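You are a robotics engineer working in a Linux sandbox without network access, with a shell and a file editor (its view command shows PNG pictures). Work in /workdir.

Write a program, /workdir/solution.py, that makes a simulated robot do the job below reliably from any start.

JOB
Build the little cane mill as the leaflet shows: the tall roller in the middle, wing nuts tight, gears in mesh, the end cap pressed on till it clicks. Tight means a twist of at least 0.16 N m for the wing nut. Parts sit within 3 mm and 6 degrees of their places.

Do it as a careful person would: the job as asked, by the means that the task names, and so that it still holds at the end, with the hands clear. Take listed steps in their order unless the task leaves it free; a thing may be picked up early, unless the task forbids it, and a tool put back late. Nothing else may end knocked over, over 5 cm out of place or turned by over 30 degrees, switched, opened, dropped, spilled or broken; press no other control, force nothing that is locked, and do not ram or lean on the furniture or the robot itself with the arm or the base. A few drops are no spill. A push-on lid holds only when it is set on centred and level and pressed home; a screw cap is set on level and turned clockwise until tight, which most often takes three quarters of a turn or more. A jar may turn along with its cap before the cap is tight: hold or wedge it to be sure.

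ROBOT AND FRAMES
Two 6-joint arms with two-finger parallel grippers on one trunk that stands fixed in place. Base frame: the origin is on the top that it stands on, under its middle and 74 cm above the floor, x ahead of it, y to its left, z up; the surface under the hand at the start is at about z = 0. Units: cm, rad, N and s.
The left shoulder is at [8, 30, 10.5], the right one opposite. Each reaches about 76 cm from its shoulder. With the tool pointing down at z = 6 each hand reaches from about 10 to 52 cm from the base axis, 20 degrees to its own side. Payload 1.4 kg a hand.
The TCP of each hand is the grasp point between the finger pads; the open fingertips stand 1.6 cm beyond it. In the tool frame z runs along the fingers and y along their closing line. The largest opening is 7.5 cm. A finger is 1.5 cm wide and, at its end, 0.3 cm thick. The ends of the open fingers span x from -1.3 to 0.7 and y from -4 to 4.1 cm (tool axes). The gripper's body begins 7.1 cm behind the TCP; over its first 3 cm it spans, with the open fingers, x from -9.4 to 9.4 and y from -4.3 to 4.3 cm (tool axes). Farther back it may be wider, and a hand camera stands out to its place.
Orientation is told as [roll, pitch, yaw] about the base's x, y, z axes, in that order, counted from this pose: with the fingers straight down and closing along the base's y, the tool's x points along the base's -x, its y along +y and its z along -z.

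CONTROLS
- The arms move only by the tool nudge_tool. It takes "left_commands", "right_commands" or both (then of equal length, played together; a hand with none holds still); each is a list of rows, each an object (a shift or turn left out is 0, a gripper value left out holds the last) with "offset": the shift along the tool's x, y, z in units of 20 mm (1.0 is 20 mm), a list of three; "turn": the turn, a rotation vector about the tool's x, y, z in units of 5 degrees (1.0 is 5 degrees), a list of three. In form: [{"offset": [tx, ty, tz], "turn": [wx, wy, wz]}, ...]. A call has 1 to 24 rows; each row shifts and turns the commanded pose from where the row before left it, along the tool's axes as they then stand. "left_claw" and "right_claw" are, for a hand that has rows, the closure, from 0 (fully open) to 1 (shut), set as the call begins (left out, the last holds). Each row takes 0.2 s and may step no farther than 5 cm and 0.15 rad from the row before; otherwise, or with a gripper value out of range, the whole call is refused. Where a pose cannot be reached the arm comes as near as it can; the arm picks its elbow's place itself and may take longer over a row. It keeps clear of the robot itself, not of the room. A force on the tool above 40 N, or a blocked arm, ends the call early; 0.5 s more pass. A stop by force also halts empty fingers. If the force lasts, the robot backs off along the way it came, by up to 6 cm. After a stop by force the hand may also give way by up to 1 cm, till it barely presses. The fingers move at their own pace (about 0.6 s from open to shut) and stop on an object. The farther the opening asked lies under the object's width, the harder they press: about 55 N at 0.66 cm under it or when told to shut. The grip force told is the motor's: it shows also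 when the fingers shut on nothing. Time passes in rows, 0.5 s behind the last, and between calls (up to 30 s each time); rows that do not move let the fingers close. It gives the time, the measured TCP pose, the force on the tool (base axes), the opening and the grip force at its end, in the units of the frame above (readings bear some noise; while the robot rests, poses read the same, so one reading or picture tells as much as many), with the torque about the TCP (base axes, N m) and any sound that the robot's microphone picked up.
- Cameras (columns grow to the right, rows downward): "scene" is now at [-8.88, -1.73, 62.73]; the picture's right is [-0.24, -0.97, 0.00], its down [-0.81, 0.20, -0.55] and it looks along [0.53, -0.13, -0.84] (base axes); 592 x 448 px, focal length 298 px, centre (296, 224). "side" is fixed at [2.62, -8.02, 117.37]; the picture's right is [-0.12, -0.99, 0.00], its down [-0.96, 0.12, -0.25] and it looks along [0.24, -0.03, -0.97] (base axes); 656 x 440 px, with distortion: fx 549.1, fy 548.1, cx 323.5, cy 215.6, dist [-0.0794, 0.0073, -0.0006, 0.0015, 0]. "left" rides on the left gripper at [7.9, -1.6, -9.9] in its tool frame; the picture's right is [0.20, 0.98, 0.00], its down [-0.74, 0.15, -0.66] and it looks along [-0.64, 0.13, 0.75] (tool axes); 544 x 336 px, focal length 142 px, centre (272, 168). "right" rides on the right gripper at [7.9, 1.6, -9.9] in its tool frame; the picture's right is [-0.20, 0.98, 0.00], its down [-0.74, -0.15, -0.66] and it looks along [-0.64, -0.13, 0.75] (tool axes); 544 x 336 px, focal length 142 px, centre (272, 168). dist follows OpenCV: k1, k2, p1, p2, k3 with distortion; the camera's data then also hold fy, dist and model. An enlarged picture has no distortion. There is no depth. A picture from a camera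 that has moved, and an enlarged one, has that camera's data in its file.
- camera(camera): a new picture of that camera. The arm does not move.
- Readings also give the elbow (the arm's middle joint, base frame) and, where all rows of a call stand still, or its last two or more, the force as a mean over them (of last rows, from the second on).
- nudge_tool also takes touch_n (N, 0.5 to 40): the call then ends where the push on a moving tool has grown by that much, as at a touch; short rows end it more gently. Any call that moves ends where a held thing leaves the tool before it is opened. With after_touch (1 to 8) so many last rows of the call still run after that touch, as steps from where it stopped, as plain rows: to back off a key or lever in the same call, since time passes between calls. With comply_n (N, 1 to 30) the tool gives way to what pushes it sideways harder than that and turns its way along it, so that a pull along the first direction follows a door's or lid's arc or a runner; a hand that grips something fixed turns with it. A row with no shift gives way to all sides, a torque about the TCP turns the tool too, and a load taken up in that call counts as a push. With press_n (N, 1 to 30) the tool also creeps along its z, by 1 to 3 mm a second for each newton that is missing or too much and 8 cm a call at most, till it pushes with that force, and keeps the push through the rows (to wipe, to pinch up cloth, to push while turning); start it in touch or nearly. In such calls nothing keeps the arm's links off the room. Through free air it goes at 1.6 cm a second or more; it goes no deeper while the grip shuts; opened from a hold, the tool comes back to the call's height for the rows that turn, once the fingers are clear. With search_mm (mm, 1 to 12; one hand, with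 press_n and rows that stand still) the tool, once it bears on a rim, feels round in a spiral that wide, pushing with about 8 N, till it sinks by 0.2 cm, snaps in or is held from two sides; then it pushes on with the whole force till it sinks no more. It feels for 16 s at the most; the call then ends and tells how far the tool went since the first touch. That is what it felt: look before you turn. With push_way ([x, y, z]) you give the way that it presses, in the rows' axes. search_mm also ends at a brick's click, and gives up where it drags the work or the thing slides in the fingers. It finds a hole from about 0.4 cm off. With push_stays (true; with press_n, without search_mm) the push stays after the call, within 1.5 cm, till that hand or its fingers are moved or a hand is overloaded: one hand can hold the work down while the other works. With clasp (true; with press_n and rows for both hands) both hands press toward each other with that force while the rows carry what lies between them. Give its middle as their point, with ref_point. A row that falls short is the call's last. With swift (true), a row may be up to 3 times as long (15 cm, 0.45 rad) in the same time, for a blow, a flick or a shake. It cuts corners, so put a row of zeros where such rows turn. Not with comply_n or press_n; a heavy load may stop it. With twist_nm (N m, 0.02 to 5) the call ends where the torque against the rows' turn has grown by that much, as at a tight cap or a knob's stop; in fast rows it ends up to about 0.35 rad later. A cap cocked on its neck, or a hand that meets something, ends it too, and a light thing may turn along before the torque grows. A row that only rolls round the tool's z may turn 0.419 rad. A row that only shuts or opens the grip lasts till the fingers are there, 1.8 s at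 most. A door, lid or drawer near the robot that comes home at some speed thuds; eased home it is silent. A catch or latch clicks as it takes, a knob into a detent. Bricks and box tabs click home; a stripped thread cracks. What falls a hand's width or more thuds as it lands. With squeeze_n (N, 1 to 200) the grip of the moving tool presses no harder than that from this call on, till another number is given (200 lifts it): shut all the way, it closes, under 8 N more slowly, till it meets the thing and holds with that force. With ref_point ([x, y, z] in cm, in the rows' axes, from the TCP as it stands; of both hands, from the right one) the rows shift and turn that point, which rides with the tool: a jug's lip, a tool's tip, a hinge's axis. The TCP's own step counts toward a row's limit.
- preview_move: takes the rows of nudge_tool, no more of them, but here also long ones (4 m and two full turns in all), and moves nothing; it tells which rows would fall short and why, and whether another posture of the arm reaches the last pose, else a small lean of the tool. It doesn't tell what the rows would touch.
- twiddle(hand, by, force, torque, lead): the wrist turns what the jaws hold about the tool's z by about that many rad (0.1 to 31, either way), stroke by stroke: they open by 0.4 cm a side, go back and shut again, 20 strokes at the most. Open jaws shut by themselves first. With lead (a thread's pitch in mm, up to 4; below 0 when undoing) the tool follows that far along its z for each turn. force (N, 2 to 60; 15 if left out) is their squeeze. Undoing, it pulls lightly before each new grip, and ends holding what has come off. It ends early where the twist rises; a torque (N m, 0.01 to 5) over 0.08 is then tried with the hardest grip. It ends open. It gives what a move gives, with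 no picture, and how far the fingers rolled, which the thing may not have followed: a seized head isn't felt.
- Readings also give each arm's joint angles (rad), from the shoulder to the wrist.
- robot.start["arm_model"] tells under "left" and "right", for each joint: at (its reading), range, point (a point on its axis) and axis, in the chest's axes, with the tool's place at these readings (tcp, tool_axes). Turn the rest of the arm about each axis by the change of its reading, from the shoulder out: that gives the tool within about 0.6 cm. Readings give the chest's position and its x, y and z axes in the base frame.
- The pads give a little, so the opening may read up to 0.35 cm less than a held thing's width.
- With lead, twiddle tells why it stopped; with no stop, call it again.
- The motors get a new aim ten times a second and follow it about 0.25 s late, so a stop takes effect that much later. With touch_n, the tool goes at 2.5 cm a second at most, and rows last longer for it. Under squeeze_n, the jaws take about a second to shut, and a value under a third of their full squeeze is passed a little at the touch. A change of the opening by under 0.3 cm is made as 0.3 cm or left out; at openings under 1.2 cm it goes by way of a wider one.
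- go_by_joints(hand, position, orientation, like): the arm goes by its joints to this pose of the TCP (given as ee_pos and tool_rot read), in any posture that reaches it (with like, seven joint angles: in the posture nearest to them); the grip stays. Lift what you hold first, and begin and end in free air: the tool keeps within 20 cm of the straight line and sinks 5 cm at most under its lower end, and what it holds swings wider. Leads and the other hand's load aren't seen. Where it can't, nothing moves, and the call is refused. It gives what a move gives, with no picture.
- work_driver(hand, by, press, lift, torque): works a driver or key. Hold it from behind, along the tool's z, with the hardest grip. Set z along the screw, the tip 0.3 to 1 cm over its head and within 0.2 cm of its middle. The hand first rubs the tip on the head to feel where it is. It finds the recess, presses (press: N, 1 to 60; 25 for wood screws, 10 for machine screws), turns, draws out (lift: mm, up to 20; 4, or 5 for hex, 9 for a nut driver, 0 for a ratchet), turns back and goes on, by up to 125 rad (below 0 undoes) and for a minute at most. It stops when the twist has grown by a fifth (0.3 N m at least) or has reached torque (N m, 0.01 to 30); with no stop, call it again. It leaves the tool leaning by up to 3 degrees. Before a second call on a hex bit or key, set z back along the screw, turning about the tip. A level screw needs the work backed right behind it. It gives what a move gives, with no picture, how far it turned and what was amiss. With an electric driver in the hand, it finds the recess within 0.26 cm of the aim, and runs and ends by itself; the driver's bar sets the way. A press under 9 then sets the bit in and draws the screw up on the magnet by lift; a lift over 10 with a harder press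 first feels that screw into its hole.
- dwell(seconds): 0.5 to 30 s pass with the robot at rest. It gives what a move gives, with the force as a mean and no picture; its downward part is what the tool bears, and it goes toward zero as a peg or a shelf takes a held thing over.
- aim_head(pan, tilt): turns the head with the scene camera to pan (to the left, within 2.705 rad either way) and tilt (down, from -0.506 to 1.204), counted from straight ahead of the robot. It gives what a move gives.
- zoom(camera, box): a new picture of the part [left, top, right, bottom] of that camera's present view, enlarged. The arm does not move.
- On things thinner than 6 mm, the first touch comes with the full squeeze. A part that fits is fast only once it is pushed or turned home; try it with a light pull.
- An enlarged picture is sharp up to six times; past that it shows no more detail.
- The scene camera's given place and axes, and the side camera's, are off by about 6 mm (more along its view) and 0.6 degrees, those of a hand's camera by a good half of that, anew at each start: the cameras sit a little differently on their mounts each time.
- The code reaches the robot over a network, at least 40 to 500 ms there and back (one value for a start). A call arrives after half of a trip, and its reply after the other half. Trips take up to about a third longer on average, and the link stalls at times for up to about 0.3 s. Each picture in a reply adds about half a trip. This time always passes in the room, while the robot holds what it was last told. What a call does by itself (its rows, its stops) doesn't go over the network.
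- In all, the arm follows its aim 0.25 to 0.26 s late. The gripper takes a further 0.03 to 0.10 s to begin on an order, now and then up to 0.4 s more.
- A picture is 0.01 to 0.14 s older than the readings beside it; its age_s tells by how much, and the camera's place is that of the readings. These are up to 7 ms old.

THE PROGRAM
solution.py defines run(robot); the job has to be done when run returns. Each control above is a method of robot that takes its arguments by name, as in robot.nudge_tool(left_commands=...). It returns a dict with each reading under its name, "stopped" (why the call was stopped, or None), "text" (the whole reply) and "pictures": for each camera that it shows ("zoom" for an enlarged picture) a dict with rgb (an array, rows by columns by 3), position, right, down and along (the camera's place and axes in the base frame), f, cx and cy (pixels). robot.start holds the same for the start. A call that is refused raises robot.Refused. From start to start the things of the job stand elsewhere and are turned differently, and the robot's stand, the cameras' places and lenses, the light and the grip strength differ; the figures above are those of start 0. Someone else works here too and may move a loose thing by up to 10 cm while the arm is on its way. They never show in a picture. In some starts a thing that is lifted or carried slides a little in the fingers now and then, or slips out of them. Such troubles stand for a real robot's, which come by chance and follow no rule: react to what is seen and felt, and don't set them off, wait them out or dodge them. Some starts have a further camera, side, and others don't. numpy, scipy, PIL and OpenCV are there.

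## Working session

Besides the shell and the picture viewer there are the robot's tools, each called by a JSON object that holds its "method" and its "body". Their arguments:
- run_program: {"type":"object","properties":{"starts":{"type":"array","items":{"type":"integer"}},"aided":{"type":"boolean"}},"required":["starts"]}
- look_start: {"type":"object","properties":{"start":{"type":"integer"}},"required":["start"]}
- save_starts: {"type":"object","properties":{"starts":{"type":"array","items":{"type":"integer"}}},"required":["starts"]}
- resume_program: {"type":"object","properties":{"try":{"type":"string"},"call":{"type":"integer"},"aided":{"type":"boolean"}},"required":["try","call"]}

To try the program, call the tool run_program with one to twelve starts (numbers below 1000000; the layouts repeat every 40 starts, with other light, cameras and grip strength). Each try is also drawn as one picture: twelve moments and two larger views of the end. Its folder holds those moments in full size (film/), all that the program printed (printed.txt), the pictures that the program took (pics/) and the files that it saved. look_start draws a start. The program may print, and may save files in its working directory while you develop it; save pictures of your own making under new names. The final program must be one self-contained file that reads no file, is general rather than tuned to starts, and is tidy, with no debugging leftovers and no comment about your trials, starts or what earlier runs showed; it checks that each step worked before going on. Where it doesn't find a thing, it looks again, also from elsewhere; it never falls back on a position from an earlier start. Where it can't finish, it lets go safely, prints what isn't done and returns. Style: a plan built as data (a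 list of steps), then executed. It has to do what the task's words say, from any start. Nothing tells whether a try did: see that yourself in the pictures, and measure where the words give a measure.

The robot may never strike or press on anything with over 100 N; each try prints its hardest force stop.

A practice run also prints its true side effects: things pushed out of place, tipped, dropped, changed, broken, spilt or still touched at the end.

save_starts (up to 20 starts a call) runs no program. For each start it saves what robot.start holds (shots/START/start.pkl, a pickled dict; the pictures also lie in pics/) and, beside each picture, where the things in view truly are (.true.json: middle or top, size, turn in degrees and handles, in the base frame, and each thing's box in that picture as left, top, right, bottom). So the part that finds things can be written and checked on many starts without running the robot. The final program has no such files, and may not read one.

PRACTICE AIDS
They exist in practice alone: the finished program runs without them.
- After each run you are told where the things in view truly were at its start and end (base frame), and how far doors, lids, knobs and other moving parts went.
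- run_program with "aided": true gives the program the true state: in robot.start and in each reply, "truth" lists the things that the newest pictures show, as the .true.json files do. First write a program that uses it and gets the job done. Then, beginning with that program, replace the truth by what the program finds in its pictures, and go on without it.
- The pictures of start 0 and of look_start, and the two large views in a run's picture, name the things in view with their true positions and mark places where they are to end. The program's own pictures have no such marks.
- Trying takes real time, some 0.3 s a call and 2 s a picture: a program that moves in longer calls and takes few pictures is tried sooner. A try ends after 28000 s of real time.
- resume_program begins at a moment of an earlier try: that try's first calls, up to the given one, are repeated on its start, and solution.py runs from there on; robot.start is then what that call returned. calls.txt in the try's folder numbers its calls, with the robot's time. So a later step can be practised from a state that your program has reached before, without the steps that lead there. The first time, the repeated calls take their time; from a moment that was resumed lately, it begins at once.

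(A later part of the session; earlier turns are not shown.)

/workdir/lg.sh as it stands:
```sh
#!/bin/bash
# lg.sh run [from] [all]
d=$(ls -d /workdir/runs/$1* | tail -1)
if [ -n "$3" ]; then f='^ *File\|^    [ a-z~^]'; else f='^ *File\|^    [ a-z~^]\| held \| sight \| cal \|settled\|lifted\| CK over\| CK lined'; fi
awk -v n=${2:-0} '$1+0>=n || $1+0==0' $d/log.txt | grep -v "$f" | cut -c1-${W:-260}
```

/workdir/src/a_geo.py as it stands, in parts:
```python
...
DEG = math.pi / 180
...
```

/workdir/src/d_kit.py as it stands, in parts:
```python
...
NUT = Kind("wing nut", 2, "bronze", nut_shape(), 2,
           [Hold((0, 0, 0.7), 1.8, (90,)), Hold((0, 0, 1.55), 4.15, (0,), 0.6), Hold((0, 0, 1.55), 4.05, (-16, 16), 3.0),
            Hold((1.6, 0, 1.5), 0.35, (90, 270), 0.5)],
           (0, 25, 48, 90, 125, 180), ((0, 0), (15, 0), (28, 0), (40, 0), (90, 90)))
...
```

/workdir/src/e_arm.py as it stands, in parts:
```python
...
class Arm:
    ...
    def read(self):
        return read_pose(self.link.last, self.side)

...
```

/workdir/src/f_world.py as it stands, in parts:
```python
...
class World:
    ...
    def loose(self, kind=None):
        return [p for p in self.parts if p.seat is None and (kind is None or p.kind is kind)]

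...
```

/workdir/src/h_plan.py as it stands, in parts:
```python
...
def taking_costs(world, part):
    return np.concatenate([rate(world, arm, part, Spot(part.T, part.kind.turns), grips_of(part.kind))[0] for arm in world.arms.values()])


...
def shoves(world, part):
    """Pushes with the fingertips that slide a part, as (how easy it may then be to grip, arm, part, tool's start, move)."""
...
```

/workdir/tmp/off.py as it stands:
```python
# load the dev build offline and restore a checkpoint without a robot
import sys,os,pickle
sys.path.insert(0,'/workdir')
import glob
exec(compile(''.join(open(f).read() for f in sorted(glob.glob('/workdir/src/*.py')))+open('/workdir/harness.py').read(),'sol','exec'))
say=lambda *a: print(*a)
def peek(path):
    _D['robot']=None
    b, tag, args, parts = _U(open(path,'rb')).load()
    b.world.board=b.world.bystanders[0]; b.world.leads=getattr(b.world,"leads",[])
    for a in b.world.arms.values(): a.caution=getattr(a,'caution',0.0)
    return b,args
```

```bash
cd /workdir && export OMP_NUM_THREADS=1 OPENBLAS_NUM_THREADS=1 && cat > tmp/sh.py <<'E'
exec(open('tmp/off.py').read())
b,args=peek(sys.argv[1]); w=b.world
for p in w.loose(NUT):
    t=time.time(); print(p.middle,p.tilt/DEG, np.isfinite(taking_costs(w,p)).sum())
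    for e,arm,part,start,move in sorted(shoves(w,p),key=lambda o:-o[0]): print('%.2f'%e,arm.side,move,start[:3,3],start[:3,2])
    print(time.time()-t)
E
python3 tmp/sh.py runs/042_start135/ck/0696.pkl; python3 build.py dev
```

```text
[-15.4  -11.05  -0.47] 90.096514184956 7
2.37 right [0.  5.8 0. ] [-15.4  -14.51   0.95] [ 0.  0. -1.]
1.93 right [0.  3.3 0. ] [-15.4  -14.51   0.95] [ 0.  0. -1.]
1.19 right [1.65 2.86 0.  ] [-17.17 -14.12   0.95] [ 0.  0. -1.]
0.69 right [-0.  -3.3  0. ] [-15.4   -7.75   0.95] [ 0.  0. -1.]
0.55 right [-0.  -5.8  0. ] [-15.4   -7.75   0.95] [ 0.  0. -1.]
0.40 right [-1.65 -2.86  0.  ] [-14.43  -8.28   0.85] [ 0.3  -0.17 -0.94]
0.25 right [ 1.65 -2.86  0.  ] [-17.14  -8.03   0.95] [ 0.  0. -1.]
2.048490524291992
2847 lines
```

{"method": "run_program", "body": {"starts": [171,173,175,178,166,194,195,183], "aided": true}}

```text
start 171: the program ran to its end; ended at 621 s after 499 calls; force stops 0; side effects: none; picture: runs/044_start171/film.png
truly, at the start (base frame, cm): bronze bush middle [40.6, 25.3, 2.4], turned -26.0 degrees; side roller middle [51.1, 24.9, 7.1], turned 158.0 degrees; iron gear middle [40.5, -58.9, 1.2], turned 4.0 degrees; bronze bush middle [14.6, 7.1, 1.2], turned 110.0 degrees; king roller middle [56.2, -0.9, 2.3], turned 175.0 degrees; iron gear middle [34.9, -33.6, 2.4], turned -4.0 degrees; bronze bush middle [42.2, -3.3, 2.4], turned -87.0 degrees; side roller middle [52.4, 18.1, 7.1], turned -175.0 degrees; iron gear middle [42.8, -31.9, 2.4], turned 83.0 degrees; spacer tube middle [27.0, 16.0, 5.0], turned -90.0 degrees; spacer tube middle [27.0, 8.0, 5.0], turned -90.0 degrees; bridge plate middle [47.5, -12.0, 2.5], turned -90.0 degrees; mill crank middle [41.8, -47.1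, 4.7], turned -179.0 degrees; wing nut middle [18.1, -29.1, 1.1], turned 8.0 degrees; wing nut middle [22.3, -51.5, 2.3], turned -122.0 degrees; end cap middle [22.1, -41.9, 2.0], turned 0.0 degrees
truly, at the end (base frame, cm): bronze bush middle [32.5, -12.0, 3.5], turned -72.0 degrees; side roller middle [31.8, -17.3, 6.9], turned -85.0 degrees; iron gear middle [40.5, -58.9, 1.2], turned 4.0 degrees; bronze bush middle [32.5, -7.0, 3.5], turned 16.0 degrees; king roller middle [32.4, -12.0, 10.2], turned 143.0 degrees; iron gear middle [34.9, -33.6, 2.4], turned -4.0 degrees; bronze bush middle [32.5, -17.0, 3.5], turned 173.0 degrees; side roller middle [52.4, 18.1, 7.1], turned -175.0 degrees; iron gear middle [42.8, -31.9, 2.4], turned 83.0 degrees; spacer tube middle [27.0, 16.0, 5.0], turned -90.0 degrees; spacer tube middle [27.0, 8.0, 5.0], turned -90.0 degrees; bridge plate middle [47.5, -12.0, 2.5], turned -90.0 degrees; mill crank middle [41.8, -47.1, 4.7], turned -179.0 degrees; wing nut middle [18.0, -29.1, 1.1], turned 8.0 degrees; wing nut middle [22.3, -51.5, 2.3], turned -122.0 degrees; end cap middle [22.1, -41.9, 2.0], turned 0.0 degrees
Stopped: the left arm doesn't reach there. Not done: put in the right roller; put in the left roller; put on the right spacer; put on the left spacer; put on the bridge; start the right wing nut; tighten the right wing nut; start the left wing nut; tighten the left wing nut; put on the middle gear; mesh the right gear; mesh the left gear; put on the crank; press on the end cap.

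start 173: the program ran to its end; ended at 4277 s after 4019 calls; force stops 1, the hardest at 54 N; side effects: none; picture: runs/044_start173/film.png
truly, at the start (base frame, cm): bronze bush middle [38.6, 16.3, 2.4], turned -69.0 degrees; side roller middle [45.4, 21.6, 7.1], turned 119.0 degrees; iron gear middle [50.1, -43.2, 2.4], turned 178.0 degrees; bronze bush middle [17.9, -13.6, 1.2], turned -156.0 degrees; king roller middle [46.5, -2.0, 8.9], turned -90.0 degrees; iron gear middle [38.4, -69.7, 1.2], turned -104.0 degrees; bronze bush middle [21.9, 11.5, 2.4], turned 98.0 degrees; side roller middle [51.7, 16.3, 3.5], turned -27.0 degrees; iron gear middle [46.9, -64.1, 2.4], turned -87.0 degrees; spacer tube middle [27.0, 6.0, 5.0], turned -90.0 degrees; spacer tube middle [27.0, -2.0, 5.0], turned -90.0 degrees; bridge plate middle [47.5, -22.0, 2.5], turned -90.0 degrees; mill crank middle [36.2, -53.0, 4.7], turned -118.0 degrees; wing nut middle [16.9, -45.3, 0.9], turned 128.0 degrees; wing nut middle [23.7, -56.2, 2.3], turned 171.0 degrees; end cap middle [27.5, -63.1, 2.0], turned -64.0 degrees
truly, at the end (base frame, cm): bronze bush middle [32.7, -15.6, 3.5], turned -130.0 degrees; side roller middle [32.2, -25.6, 8.5], turned 28.0 degrees; iron gear middle [50.1, -43.0, 2.4], turned 178.0 degrees; bronze bush middle [32.5, -20.5, 3.5], turned 147.0 degrees; king roller middle [32.5, -20.5, 10.2], turned -103.0 degrees; iron gear middle [38.4, -69.7, 1.2], turned -104.0 degrees; bronze bush middle [32.2, -25.6, 3.5], turned 64.0 degrees; side roller middle [32.7, -15.5, 8.5], turned -160.0 degrees; iron gear middle [46.9, -63.9, 2.4], turned -87.0 degrees; spacer tube middle [33.0, -9.8, 7.6], turned -107.0 degrees; spacer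 tube middle [31.9, -31.4, 7.6], turned -151.0 degrees; bridge plate middle [32.3, -20.4, 14.9], turned -84.0 degrees; mill crank middle [36.3, -52.8, 4.7], turned -118.0 degrees; wing nut middle [16.9, -45.3, 0.9], turned 128.0 degrees; wing nut middle [23.7, -56.0, 2.3], turned 170.0 degrees; end cap middle [27.5, -62.9, 2.0], turned -64.0 degrees
Stopped: no bush is in sight. Not done: put in the middle bush; put in the right bush; put in the left bush; put in the tall roller; put in the right roller; put in the left roller; put on the right spacer; put on the left spacer; put on the bridge; start the right wing nut; tighten the right wing nut; start the left wing nut; tighten the left wing nut; put on the middle gear; mesh the right gear; mesh the left gear; put on the crank; press on the end cap.

start 175: the program ran to its end; ended at 2210 s after 1453 calls; force stops 0; side effects: none; picture: runs/044_start175/film.png
truly, at the start (base frame, cm): bronze bush middle [46.2, 33.0, 1.2], turned -63.0 degrees; side roller middle [36.8, 26.6, 7.1], turned -157.0 degrees; iron gear middle [46.5, -32.0, 2.4], turned -90.0 degrees; bronze bush middle [18.8, 12.3, 1.2], turned 14.0 degrees; king roller middle [46.5, 8.0, 8.9], turned -90.0 degrees; iron gear middle [35.9, -57.2, 2.1], turned 25.0 degrees; bronze bush middle [27.4, 20.0, 2.4], turned -2.0 degrees; side roller middle [46.5, 17.0, 7.2], turned -90.0 degrees; iron gear middle [44.9, -58.6, 1.8], turned 161.0 degrees; spacer tube middle [27.0, 16.0, 5.0], turned -90.0 degrees; spacer tube middle [27.0, 8.0, 5.0], turned -90.0 degrees; bridge plate middle [47.5, -12.0, 2.5], turned -90.0 degrees; mill crank middle [36.5, -40.7, 4.7], turned -90.0 degrees; wing nut middle [17.1, -23.0,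 0.9], turned 94.0 degrees; wing nut middle [24.8, -57.4, 1.1], turned -18.0 degrees; end cap middle [23.7, -49.3, 2.0], turned -31.0 degrees
truly, at the end (base frame, cm): bronze bush middle [32.5, -7.0, 3.5], turned -77.0 degrees; side roller middle [32.6, -7.0, 8.5], turned 133.0 degrees; iron gear middle [32.6, -11.9, 13.5], turned -30.0 degrees; bronze bush middle [32.5, -17.0, 3.5], turned 150.0 degrees; king roller middle [32.6, -11.9, 10.2], turned 149.0 degrees; iron gear middle [32.5, -17.0, 13.5], turned 105.0 degrees; bronze bush middle [32.5, -11.9, 3.5], turned 32.0 degrees; side roller middle [32.5, -17.0, 8.5], turned -136.0 degrees; iron gear middle [32.6, -7.0, 13.5], turned -105.0 degrees; spacer tube middle [32.6, -1.1, 7.5], turned -95.0 degrees; spacer tube middle [32.5, -22.8, 7.5], turned -135.0 degrees; bridge plate middle [32.6, -11.9, 11.8], turned -90.0 degrees; mill crank middle [38.6, -8.5, 17.8], turned 29.0 degrees; wing nut middle [32.5, -1.2, 13.3], turned 135.0 degrees; wing nut middle [32.5, -22.8, 13.3], turned -59.0 degrees; end cap middle [32.7, -11.9, 17.5], turned 13.0 degrees
The mill is built.

start 178: the program ran to its end; ended at 1756 s after 1264 calls; force stops 0; side effects: none; picture: runs/044_start178/film.png
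truly, at the start (base frame, cm): bronze bush middle [31.9, 43.2, 1.2], turned -165.0 degrees; side roller middle [53.7, 28.5, 5.9], turned -61.0 degrees; iron gear middle [44.7, -29.4, 2.4], turned 146.0 degrees; bronze bush middle [13.1, 10.0, 1.2], turned 13.0 degrees; king roller middle [57.7, 23.8, 2.5], turned 112.0 degrees; iron gear middle [38.1, -44.3, 2.4], turned 85.0 degrees; bronze bush middle [21.3, 33.9, 2.4], turned -131.0 degrees; side roller middle [46.5, 27.0, 7.2], turned -90.0 degrees; iron gear middle [46.5, -40.0, 2.4], turned -90.0 degrees; spacer tube middle [27.0, 26.0, 5.0], turned -90.0 degrees; spacer tube middle [27.0, 18.0, 5.0], turned -90.0 degrees; bridge plate middle [47.5, -2.0, 2.5], turned -90.0 degrees; mill crank middle [32.9, -25.2, 4.7], turned 62.0 degrees; wing nut middle [17.9, -23.0, 1.1], turned -1.0 degrees; wing nut middle [21.1, -41.8, 2.3], turned 75.0 degrees; end cap middle [25.9, -47.8, 0.8], turned -107.0 degrees
truly, at the end (base frame, cm): bronze bush middle [32.5, -6.9, 3.5], turned 162.0 degrees; side roller middle [32.6, 3.1, 8.5], turned -162.0 degrees; iron gear middle [32.6, -1.9, 13.5], turned -150.0 degrees; bronze bush middle [32.5, 3.1, 3.5], turned -4.0 degrees; king roller middle [32.5, -1.9, 10.2], turned 150.0 degrees; iron gear middle [32.6, -6.9, 13.5], turned 106.0 degrees; bronze bush middle [32.5, -2.0, 3.5], turned 141.0 degrees; side roller middle [32.5, -6.9, 8.5], turned 167.0 degrees; iron gear middle [32.6, 3.1, 13.5], turned -44.0 degrees; spacer tube middle [32.6, 8.8, 7.5], turned -119.0 degrees; spacer tube middle [32.5, -12.8, 7.5], turned -135.0 degrees; bridge plate middle [32.5, -2.0, 11.8], turned -90.0 degrees; mill crank middle [38.6, 1.6, 17.8], turned 30.0 degrees; wing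 nut middle [32.5, 8.8, 13.3], turned -27.0 degrees; wing nut middle [32.5, -12.8, 13.3], turned 48.0 degrees; end cap middle [32.6, -1.9, 17.5], turned 20.0 degrees
The mill is built.

start 166: the program ran to its end; ended at 2190 s after 1228 calls; force stops 0; side effects: none; picture: runs/044_start166/film.png
truly, at the start (base frame, cm): bronze bush middle [34.3, 17.9, 2.4], turned 123.0 degrees; side roller middle [41.7, 20.8, 7.1], turned -95.0 degrees; iron gear middle [49.7, -40.8, 2.4], turned -78.0 degrees; bronze bush middle [36.6, 0.1, 2.4], turned 14.0 degrees; king roller middle [52.5, -12.3, 3.5], turned 3.0 degrees; iron gear middle [46.5, -51.0, 2.4], turned -90.0 degrees; bronze bush middle [18.8, 6.5, 1.2], turned 134.0 degrees; side roller middle [52.0, 9.3, 7.1], turned 112.0 degrees; iron gear middle [45.0, -58.7, 2.4], turned 76.0 degrees; spacer tube middle [27.0, 6.0, 5.0], turned -90.0 degrees; spacer tube middle [27.0, -2.0, 5.0], turned -90.0 degrees; bridge plate middle [47.5, -22.0, 2.5], turned -90.0 degrees; mill crank middle [33.6, -53.5, 4.7], turned -133.0 degrees; wing nut middle [18.8, -21.5, 1.5], turned 180.0 degrees; wing nut middle [17.2, -62.7, 0.8], turned -79.0 degrees; end cap middle [28.5, -67.5, 0.8], turned -2.0 degrees
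truly, at the end (base frame, cm): bronze bush middle [32.5, -27.0, 3.5], turned 19.0 degrees; side roller middle [32.5, -17.1, 8.5], turned -157.0 degrees; iron gear middle [49.7, -40.8, 2.4], turned -78.0 degrees; bronze bush middle [32.5, -22.0, 3.5], turned -18.0 degrees; king roller middle [32.4, -22.0, 10.2], turned -53.0 degrees; iron gear middle [46.5, -51.0, 2.4], turned -90.0 degrees; bronze bush middle [32.5, -17.1, 3.5], turned 60.0 degrees; side roller middle [32.4, -27.0, 8.5], turned 54.0 degrees; iron gear middle [45.0, -58.7, 2.4], turned 76.0 degrees; spacer tube middle [32.5, -11.1, 7.6], turned -104.0 degrees; spacer tube middle [32.5, -32.8, 7.5], turned -146.0 degrees; bridge plate middle [32.5, -22.0, 11.8], turned 90.0 degrees; mill crank middle [33.6, -53.5, 4.7], turned -133.0 degrees; wing nut middle [32.5, -32.8, 13.3], turned 22.0 degrees; wing nut middle [32.5, -11.2, 14.1], turned 75.0 degrees; end cap middle [28.5, -67.5, 0.8], turned -2.0 degrees
Stopped: no wing nut is within reach. Not done: start the left wing nut; tighten the left wing nut; put on the middle gear; mesh the right gear; mesh the left gear; put on the crank; press on the end cap.

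start 194: the program ran to its end; ended at 1387 s after 1003 calls; force stops 0; side effects: none; picture: runs/044_start194/film.png
truly, at the start (base frame, cm): bronze bush middle [29.1, 34.1, 2.4], turned -49.0 degrees; side roller middle [41.9, 35.5, 7.1], turned 97.0 degrees; iron gear middle [41.5, -27.0, 2.4], turned -90.0 degrees; bronze bush middle [36.6, 29.6, 2.4], turned 38.0 degrees; king roller middle [41.5, 13.0, 8.9], turned -90.0 degrees; iron gear middle [43.5, -40.5, 2.4], turned 157.0 degrees; bronze bush middle [27.8, 10.6, 2.4], turned 170.0 degrees; side roller middle [47.4, 22.7, 7.1], turned -147.0 degrees; iron gear middle [34.3, -49.2, 2.4], turned 61.0 degrees; spacer tube middle [22.0, 21.0, 5.0], turned -90.0 degrees; spacer tube middle [22.0, 13.0, 5.0], turned -90.0 degrees; bridge plate middle [42.5, -7.0, 2.5], turned -90.0 degrees; mill crank middle [38.8, -33.4, 4.7], turned -1.0 degrees; wing nut middle [13.1, -20.5, 1.1], turned 54.0 degrees; wing nut middle [11.9, -42.1, 0.9], turned 84.0 degrees; end cap middle [21.6, -46.7, 2.0], turned 145.0 degrees
truly, at the end (base frame, cm): bronze bush middle [27.5, -6.9, 3.5], turned -121.0 degrees; side roller middle [27.5, -11.9, 8.5], turned -9.0 degrees; iron gear middle [41.5, -27.0, 2.4], turned -90.0 degrees; bronze bush middle [27.5, -2.0, 3.5], turned 10.0 degrees; king roller middle [27.5, -6.9, 10.2], turned -121.0 degrees; iron gear middle [43.5, -40.5, 2.4], turned 157.0 degrees; bronze bush middle [27.5, -11.9, 3.5], turned 180.0 degrees; side roller middle [27.5, -1.9, 8.5], turned 138.0 degrees; iron gear middle [34.3, -49.2, 2.4], turned 61.0 degrees; spacer tube middle [27.6, 3.8, 7.6], turned -118.0 degrees; spacer tube middle [27.5, -17.8, 7.5],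 turned -135.0 degrees; bridge plate middle [27.4, -7.0, 11.8], turned -90.0 degrees; mill crank middle [38.8, -33.4, 4.7], turned -1.0 degrees; wing nut middle [27.5, -17.8, 13.3], turned -131.0 degrees; wing nut middle [12.1, -37.4, 0.9], turned 90.0 degrees; end cap middle [21.6, -46.7, 2.0], turned 145.0 degrees
Stopped: no wing nut is within reach. Not done: start the left wing nut; tighten the left wing nut; put on the middle gear; mesh the right gear; mesh the left gear; put on the crank; press on the end cap.

start 195: the program ran to its end; ended at 708 s after 408 calls; force stops 0; side effects: none; picture: runs/044_start195/film.png
truly, at the start (base frame, cm): bronze bush middle [28.9, 42.9, 1.2], turned 61.0 degrees; side roller middle [48.7, 30.8, 5.9], turned -155.0 degrees; iron gear middle [38.3, -36.8, 2.4], turned 116.0 degrees; bronze bush middle [12.5, 19.9, 1.2], turned 73.0 degrees; king roller middle [45.8, 10.4, 8.8], turned 0.0 degrees; iron gear middle [31.8, -50.6, 2.4], turned 13.0 degrees; bronze bush middle [26.4, 26.9, 2.4], turned -107.0 degrees; side roller middle [46.9, 21.4, 7.1], turned -59.0 degrees; iron gear middle [41.6, -52.9, 1.9], turned -151.0 degrees; spacer tube middle [22.0, 21.0, 5.0], turned -90.0 degrees; spacer tube middle [22.0, 13.0, 5.0], turned -90.0 degrees; bridge plate middle [42.5, -7.0, 2.5], turned -90.0 degrees; mill crank middle [31.5, -35.7, 4.7], turned -90.0 degrees; wing nut middle [15.5, -29.6, 2.3], turned -116.0 degrees; wing nut middle [19.0, -38.3, 2.3], turned -111.0 degrees; end cap middle [22.9, -52.6, 0.8], turned -88.0 degrees
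truly, at the end (base frame, cm): bronze bush middle [28.9, 42.9, 1.2], turned 61.0 degrees; side roller middle [48.7, 30.8, 5.9], turned -155.0 degrees; iron gear middle [38.3, -36.8, 2.4], turned 116.0 degrees; bronze bush middle [12.5, 19.9, 1.2], turned 73.0 degrees; king roller middle [45.8, 10.4, 8.8], turned 0.0 degrees; iron gear middle [31.8, -50.6, 2.4], turned 13.0 degrees; bronze bush middle [27.5, -7.0, 3.5], turned -153.0 degrees; side roller middle [46.9, 21.4, 7.1], turned -59.0 degrees; iron gear middle [41.6, -52.9, 1.9], turned -151.0 degrees; spacer tube middle [22.0, 21.0, 5.0], turned -90.0 degrees; spacer tube middle [22.0, 13.0, 5.0], turned -90.0 degrees; bridge plate middle [42.5, -7.0, 2.5], turned -90.0 degrees; mill crank middle [31.5, -35.7, 4.7], turned -90.0 degrees; wing nut middle [15.5, -29.6, 2.3], turned -116.0 degrees; wing nut middle [19.0, -38.3, 2.3], turned -111.0 degrees; end cap middle [22.9, -52.6, 0.8], turned -88.0 degrees
Stopped: the right hand came too near its own arm. Not done: put in the right bush; put in the left bush; put in the tall roller; put in the right roller; put in the left roller; put on the right spacer; put on the left spacer; put on the bridge; start the right wing nut; tighten the right wing nut; start the left wing nut; tighten the left wing nut; put on the middle gear; mesh the right gear; mesh the left gear; put on the crank; press on the end cap.

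start 183: the program ran to its end; ended at 1469 s after 1162 calls; force stops 1, the hardest at 62 N; side effects: none; picture: runs/044_start183/film.png
truly, at the start (base frame, cm): bronze bush middle [46.2, 33.3, 1.2], turned 154.0 degrees; side roller middle [41.5, 25.4, 7.1], turned -14.0 degrees; iron gear middle [46.5, -32.0, 2.4], turned -90.0 degrees; bronze bush middle [31.4, 7.2, 2.4], turned -163.0 degrees; king roller middle [46.5, 8.0, 8.9], turned -90.0 degrees; iron gear middle [48.5, -42.4, 2.4], turned -161.0 degrees; bronze bush middle [13.4, -10.6, 1.2], turned -1.0 degrees; side roller middle [46.5, 17.0, 7.2], turned -90.0 degrees; iron gear middle [44.2, -54.8, 2.4], turned -162.0 degrees; spacer tube middle [27.0, 16.0, 5.0], turned -90.0 degrees; spacer tube middle [27.0, 8.0, 5.0], turned -90.0 degrees; bridge plate middle [47.5, -12.0, 2.5], turned -90.0 degrees; mill crank middle [37.0, -37.6, 4.7], turned 60.0 degrees; wing nut middle [18.0, -31.1, 1.1], turned -56.0 degrees; wing nut middle [25.9, -53.3, 2.3], turned -78.0 degrees; end cap middle [18.8, -45.6, 0.8], turned -1.0 degrees
truly, at the end (base frame, cm): bronze bush middle [32.4, -17.0, 3.5], turned -90.0 degrees; side roller middle [32.5, -6.9, 8.5], turned -76.0 degrees; iron gear middle [32.5, -11.9, 13.5], turned -32.0 degrees; bronze bush middle [32.5, -12.0, 3.5], turned -145.0 degrees; king roller middle [32.5, -11.9, 10.2], turned 150.0 degrees; iron gear middle [32.5, -6.9, 13.5], turned -74.0 degrees; bronze bush middle [32.5, -7.0, 3.5], turned -57.0 degrees; side roller middle [32.4, -17.0, 8.5], turned -136.0 degrees; iron gear middle [32.4, -17.0, 13.5], turned -134.0 degrees; spacer tube middle [32.6, -1.2, 7.5], turned -89.0 degrees; spacer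 tube middle [32.6, -22.8, 7.5], turned -134.0 degrees; bridge plate middle [32.5, -12.0, 11.8], turned -90.0 degrees; mill crank middle [38.4, -8.5, 17.8], turned 30.0 degrees; wing nut middle [32.5, -1.2, 13.3], turned -27.0 degrees; wing nut middle [32.5, -22.8, 13.3], turned -58.0 degrees; end cap middle [32.5, -11.9, 17.5], turned 29.0 degrees
The mill is built.
```

```bash
cd /workdir && grep -c TROUBLE runs/044_*/log.txt; grep -h -n "TROUBLE" runs/044_start17[58]/log.txt runs/044_start183/log.txt | cut -c1-200; echo; W=220 ./lg.sh 044_start171 380 all | tail -70
```

```text
runs/044_start166/log.txt:6
runs/044_start171/log.txt:8
runs/044_start173/log.txt:16
runs/044_start175/log.txt:7
runs/044_start178/log.txt:2
runs/044_start183/log.txt:1
runs/044_start194/log.txt:6
runs/044_start195/log.txt:6
61: 122  438 TROUBLE the right arm fell short of its way (stopped in row 5 (right hand): the held thing left the tool; the commanded pose is now the measured one) 
64: 125  449 TROUBLE the bush slipped out of the fingers 
94: 221  609 TROUBLE the bush slipped out of the fingers 
443: 929 2386 TROUBLE the right hand came too near its own arm 
455: 953 2470 TROUBLE the right hand came too near its own arm 
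468: 982 2566 TROUBLE the wing nut is no longer where it was 
625:1326 3663 TROUBLE the crank slipped out of the fingers 
107: 213  833 TROUBLE the left hand came too near its own arm 
367: 747 1801 TROUBLE the right hand came too near its own arm 
108: 229  795 TROUBLE the right hand came too near its own arm 

 380  971    down 0 [ 0.1  -0.07 -0.06] [-0.16 -0.07  0.04] [-0.7, 0.9, 2.2] 
 381  972    down 3 [ 0.07 -0.08 -0.12] [ 0.13 -0.07  0.08] [-0.7, 2.8, 4.2] 
 383  975 opened [-0.15  0.11  0.08] [-0.35 -0.3   0.11]
 384  977 route put in the left bush right 2.1 [-18.     4.    -0.05] tilt 0 w 2.80 lean 10 [0.   0.28 3.22]
 392  994 sight bush [0.63 0.74 0.  ] [333, 13, 0] part [ 0.17 -0.04  0.05] tool [ 0.14 -0.03  0.11]
 396  997 at grip None [-0.01  0.01  0.04] open 4.60/4.60 [-1.4, -1.9, 0.3]
 397  999 gripped 2.68 of 2.80 53.6 [0.3, 0.1, 0.7]
 398 1001 lifted [0.2, -0.1, -0.6] 2.68 [-0.01  0.04  3.15] [ 0.06  0.11  0.03 -0.13 -0.01 -0.05]
 401 1004 held bush [0.62 0.  ] [0.62 0.   0.  ] [269, 0, 0] place [-0.01  0.05 -0.02] [ 0.11 -0.38  0.06] tool [-0. -0. -0.] 0.0
 405 1011 held bush [0.57 0.  ] [0.57 0.58 0.  ] [270, 179, 0] place [ 0.03  0.01 -0.04] [0.37 0.14 0.02] tool [0.05 0.04 0.22] 0.1
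 405 1011 CK over put in the left bush
 409 1014 held bush [0.54 0.52] [0.57 0.51 0.57 0.  ] [269, 269, 182, 0] place [-0.02 -0.    0.02] [-0.11  0.03 -0.01] tool [0.13 0.02 0.17] 0.2
 409 1014   off [-0.01 -0.07  1.26] [0.58 0.08 0.  ]
 415 1021 held bush [0.57 0.5 ] [0.59 0.55 0.59 0.19] [269, 269, 191, 1] place [ 0.   -0.   -0.01] [-0.15 -0.05  0.  ] tool [-0.01  0.02 -0.04] 0.1
 415 1021   off [ 0.05 -0.01  0.3 ] [-0.23 -0.01  0.  ]
 415 1021 CK lined
 416 1023    down 0 [-0.03 -0.03  1.15] [-0.05 -0.2  -0.13] [-0.4, -1.7, 0.7] 
 417 1025    down 0 [-0.02 -0.    0.07] [-0.08 -0.08 -0.02] [-0.2, -0.5, 1.2] 
 418 1029    down 3 [ 0.01 -0.05  0.02] [-0.05 -0.2  -0.13] [3.4, 2.3, 8.8] 
 420 1036 opened [ 0.02 -0.02 -0.05] [-0.   -0.11 -0.  ]
 424 1041 seen bush [0.63 0.54] [0.63 0.66 0.41] [295, 253, 17] place [-0.    0.    0.02] [-0.48  0.04  0.  ] tool [ 0.02 -0.03  0.01] 0.1
 425 1042 TRUE [([32.5, -12.0, 3.5], -72.0, 0), ([32.5, -7.0, 3.5], 16.0, 0), ([32.5, -17.0, 3.5], 173.0, 0)]
 427 1044 mill 0.62 [450, 343] [-0.03 -0.    0.  ] -0.03
 427 1044 CK step put in the tall roller
 427 1050 route put in the tall roller right 2.5 [23.75 11.14  1.14] tilt 90 w 4.65 lean 42 [ 0.   -0.38  6.03]
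 433 1059 sight king roller [0.42 0.39 0.45] [450, 261, 118] part [ 0.05  0.01 -0.08] tool [-0.04  0.17  0.05]
 439 1065 at grip None [-0.05 -0.05  0.09] open 5.17/5.20 [-5.2, -2.4, 3.1]
 440 1066 gripped 4.60 of 4.65 53.1 [-7.8, -2.4, 1.7]
 441 1069 lifted [5.7, 2.8, -4.4] 4.60 [-0.12 -0.27  2.94] [-0.11  0.04  0.17  0.48  0.24  0.04]
 445 1073 held king roller [0.44 0.  ] [0.44 0.38 0.05] [344, 189, 29] place [-0.09  0.03  0.04] [ 0.14  0.68 -0.  ] tool [ 0.13 -0.08 -0.05] 0.2
 451 1085 held king roller [0.48 0.  ] [0.48 0.   0.57] [337, 0, 42] place [ 0.01  0.01 -0.01] [ 0.2  -0.18  0.  ] tool [ 0.    0.11 -0.07] 0.1
 451 1085 CK over put in the tall roller
 455 1088 held king roller [0.42 0.55] [0.28 0.5  0.   0.49] [198, 335, 0, 43] place [ 0.02  0.   -0.05] [ 0.03  0.02 -0.01] tool [ 0.07  0.14 -0.06] 0.4
 455 1088   off [-0.15 -0.06  0.86] [-0.   -0.14  0.  ]
 462 1094 held king roller [0.42 0.57] [0.28 0.5  0.   0.5 ] [198, 335, 0, 43] place [-0.01 -0.01  0.01] [-0.02  0.07 -0.  ] tool [-0.03  0.06  0.01] 0.1
 462 1094   off [-0.01 -0.1   0.31] [-0.27 -0.09  0.  ]
 462 1094 CK lined
 463 1096    down 0 [0.   0.09 1.73] [ 0.06  0.27 -0.23] [0.2, 0.2, -3.4] 
 464 1100    down 0 [0.   0.07 0.55] [ 0.04  0.09 -0.03] [0.4, 4.0, -4.4] 
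 465 1103    down 0 [-0.02  0.08 -0.03] [ 0.04  0.08 -0.03] [0.1, 0.1, -3.5] 
 466 1107    down 3 [-0.14  0.12 -0.17] [ 0.35  0.37 -0.13] [0.2, -2.0, -4.2] 
 468 1113 opened [-0.19 -0.02  0.01] [ 0.03 -0.46 -0.08]
 472 1116 seen king roller [0.55 0.58] [0.55 0.   0.55] [450, 0, 286] place [-0.03  0.   -0.11] [ 0.17  0.05 -0.  ] tool [ 0.08 -0.07  0.11] 0.3
 473 1117 TRUE [([51.1, 24.9, 7.1], 158.0, 0), ([32.4, -12.0, 10.2], 143.0, 0), ([52.4, 18.1, 7.1], -175.0, 0)]
 475 1118 mill 0.66 [0, 450] [-0.02  0.   -0.  ] 0.03
 475 1118 CK step put in the right roller
 475 1122 route put in the right roller left 4.6 [18.64 36.92  5.87] tilt 0 w 1.10 lean 40 [ 0.    0.17 11.  ]
 482 1135 sight side roller [0.59 0.5  0.4 ] [175, 416, 398] part [ 0.04  0.02 -0.07] tool [ 0.1  -0.01  0.06]
 484 1137 at grip None [ 0.03  0.01 -0.04] open 2.93/2.90 [3.4, 2.3, 1.2]
 485 1140 gripped 1.13 of 1.10 53.3 [0.0, 1.0, 0.5]
 486 1145 lifted [-0.4, -0.7, -5.4] 1.13 [ 0.19 -0.17  3.42] [-0.09  0.51 -0.85  0.39  0.82  0.12]
 490 1148 held side roller [0.51 0.  ] [0.51 0.54 0.5 ] [72, 298, 258] place [0.1  0.02 0.08] [-0.29 -0.39 -0.06] tool [-0.02  0.03 -0.15] 0.1
 497 1167 held side roller [0.22 0.  ] [0.22 0.   0.42] [95, 0, 71] place [0.54 0.23 0.38] [ 3.69 -2.12  0.09] tool [0.15 0.13 0.02] 0.0
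 497 1168 held side roller [0.25 0.  ] [0.25 0.   0.41] [92, 0, 50] place [0.48 0.39 0.41] [ 2.39 -6.15 -0.33] tool [ 0.19  0.13 -0.07] 0.1
 497 1168 held side roller [0.47 0.  ] [0.47 0.   0.59] [261, 0, 166] place [ 2.33 -0.07  0.73] [37.85  0.64 -0.  ] tool [-0.02  0.01 -0.13] 0.2
 497 1168 TROUBLE the side roller has shifted in the fingers 
 497 1168 CK step put in the right roller
 497 1168 TROUBLE the left arm doesn't reach there 
 497 1168 CK step put in the right roller
 497 1169 TROUBLE the left arm doesn't reach there 
 497 1169 CK step put in the right roller
 497 1169 TROUBLE the left arm doesn't reach there 
 497 1169 CK step put in the right roller
 497 1169 TROUBLE the left arm doesn't reach there 
 497 1169 CK step put in the right roller
 497 1169 TROUBLE the left arm doesn't reach there 
 497 1169 GAVE UP Traceback (most recent call last):
<run_path>.Trouble: the left arm doesn't reach there

 499 1175 END
```

```bash
cd /workdir && grep -n "TROUBLE\|route\|CK step" runs/044_start173/log.txt | cut -c1-200 | head -80
```

```text
60: 118  443 CK step put in the middle bush
61: 118  478 route put in the middle bush right 2.1 [-14.55   8.41  -0.2 ] tilt 2 w 2.80 lean 12 [0.   0.28 3.22]
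64: 128  498 TROUBLE the bush is no longer where it was 
65: 128  498 CK step put in the middle bush
86: 183  558 CK step put in the middle bush
87: 183  603 route put in the middle bush right 2.2 [-18.52   0.24  -0.22] tilt 2 w 2.80 lean 2 [0.   0.04 3.25]
107: 224  665 CK step put in the right bush
108: 224  690 route put in the right bush right 2.3 [-10.6   33.51   1.06] tilt 0 w 2.80 lean 10 [0.   0.28 3.22]
128: 265  758 CK step put in the left bush
129: 265  758 route put in the left bush left 3.7 [ 6.09 38.3   1.13] tilt 0 w 2.80 lean 20 [ 0.   -0.42  3.18]
152: 319  853 CK step put in the tall roller
153: 319  856 route put in the tall roller right 1.3 [14.01 20.01  7.64] tilt 0 w 4.65 lean 20 [0.   0.3  5.72]
174: 363  934 CK step put in the right roller
175: 363  947 route put in the right roller right 7.6 [12.92 43.62  5.87] tilt 0 w 1.10 lean 60 [ 0.    0.37 10.36]
196: 409 1034 CK step put in the left roller
197: 409 1048 route put in the left roller left 8.3 [19.2  38.26  2.34] tilt 90 w 4.65 lean 41 [0.   1.19 8.34]
209: 439 1110 route put in the left roller right 4.4 [-8.   38.    2.34] tilt 90 w 4.65 lean 30 [ 0.   -1.15  7.31]
231: 486 1197 CK step put on the right spacer
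232: 486 1199 route put on the right spacer right 1.3 [-5.51 20.01  3.66] tilt 0 w 1.80 lean 20 [0.   0.43 6.25]
259: 533 1302 CK step put on the left spacer
260: 533 1303 route put on the left spacer right 1.3 [-5.48 28.02  3.63] tilt 0 w 1.80 lean 20 [0.   0.43 6.25]
287: 584 1375 CK step put on the bridge
288: 584 1376 route put on the bridge right 3.8 [15.01 -0.01  1.3 ] tilt 0 w 4.60 lean 25 [ 0.   -0.43  1.45]
333: 659 1563 TROUBLE the bridge doesn't sit right 
334: 659 1563 CK step put on the bridge
344: 679 1579 CK step put on the bridge
345: 679 1579 route put on the bridge left 4.6 [ 0.    0.05 11.07] tilt 3 w 4.60 lean 42 [0.   2.92 0.37]
417: 770 1971 TROUBLE the bridge in the hand can't be made out 
418: 770 1971 CK step put on the bridge
429: 789 2098 TROUBLE the king roller is no longer in its place 
430: 789 2098 CK step put in the tall roller
438: 798 2110 TROUBLE the side roller is no longer in its place 
439: 798 2110 CK step put in the tall roller
447: 806 2120 TROUBLE the bush is no longer in its place 
448: 806 2120 CK step put in the right bush
455: 815 2132 TROUBLE the side roller is no longer in its place 
456: 815 2132 CK step put in the right bush
463: 825 2144 TROUBLE the bush is no longer in its place 
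464: 825 2144 CK step put in the right bush
470: 834 2154 TROUBLE the spacer is no longer in its place 
471: 834 2154 CK step put in the right bush
476: 843 2165 TROUBLE the spacer is no longer in its place 
477: 843 2165 CK step put in the right bush
481: 853 2177 TROUBLE the bush is no longer in its place 
482: 853 2177 CK step put in the middle bush
650:1315 2919 TROUBLE the right arm fell short of its way (stopped in row 17 (right hand): the force on the tool passed its limit at 54 N (the readings are from after the stop); the commanded pose is 
651:1315 2919 CK step put in the middle bush
932:2142 4251 CK step put in the middle bush
933:2142 4251 TROUBLE no bush is in sight 
934:2142 4251 CK step put in the middle bush
1145:2782 5415 CK step put in the middle bush
1146:2782 5415 TROUBLE no bush is in sight 
1147:2782 5415 CK step put in the middle bush
1351:3398 6496 CK step put in the middle bush
1352:3398 6496 TROUBLE no bush is in sight 
1353:3398 6496 CK step put in the middle bush
1558:4018 7584 CK step put in the middle bush
1559:4018 7584 TROUBLE no bush is in sight 
```

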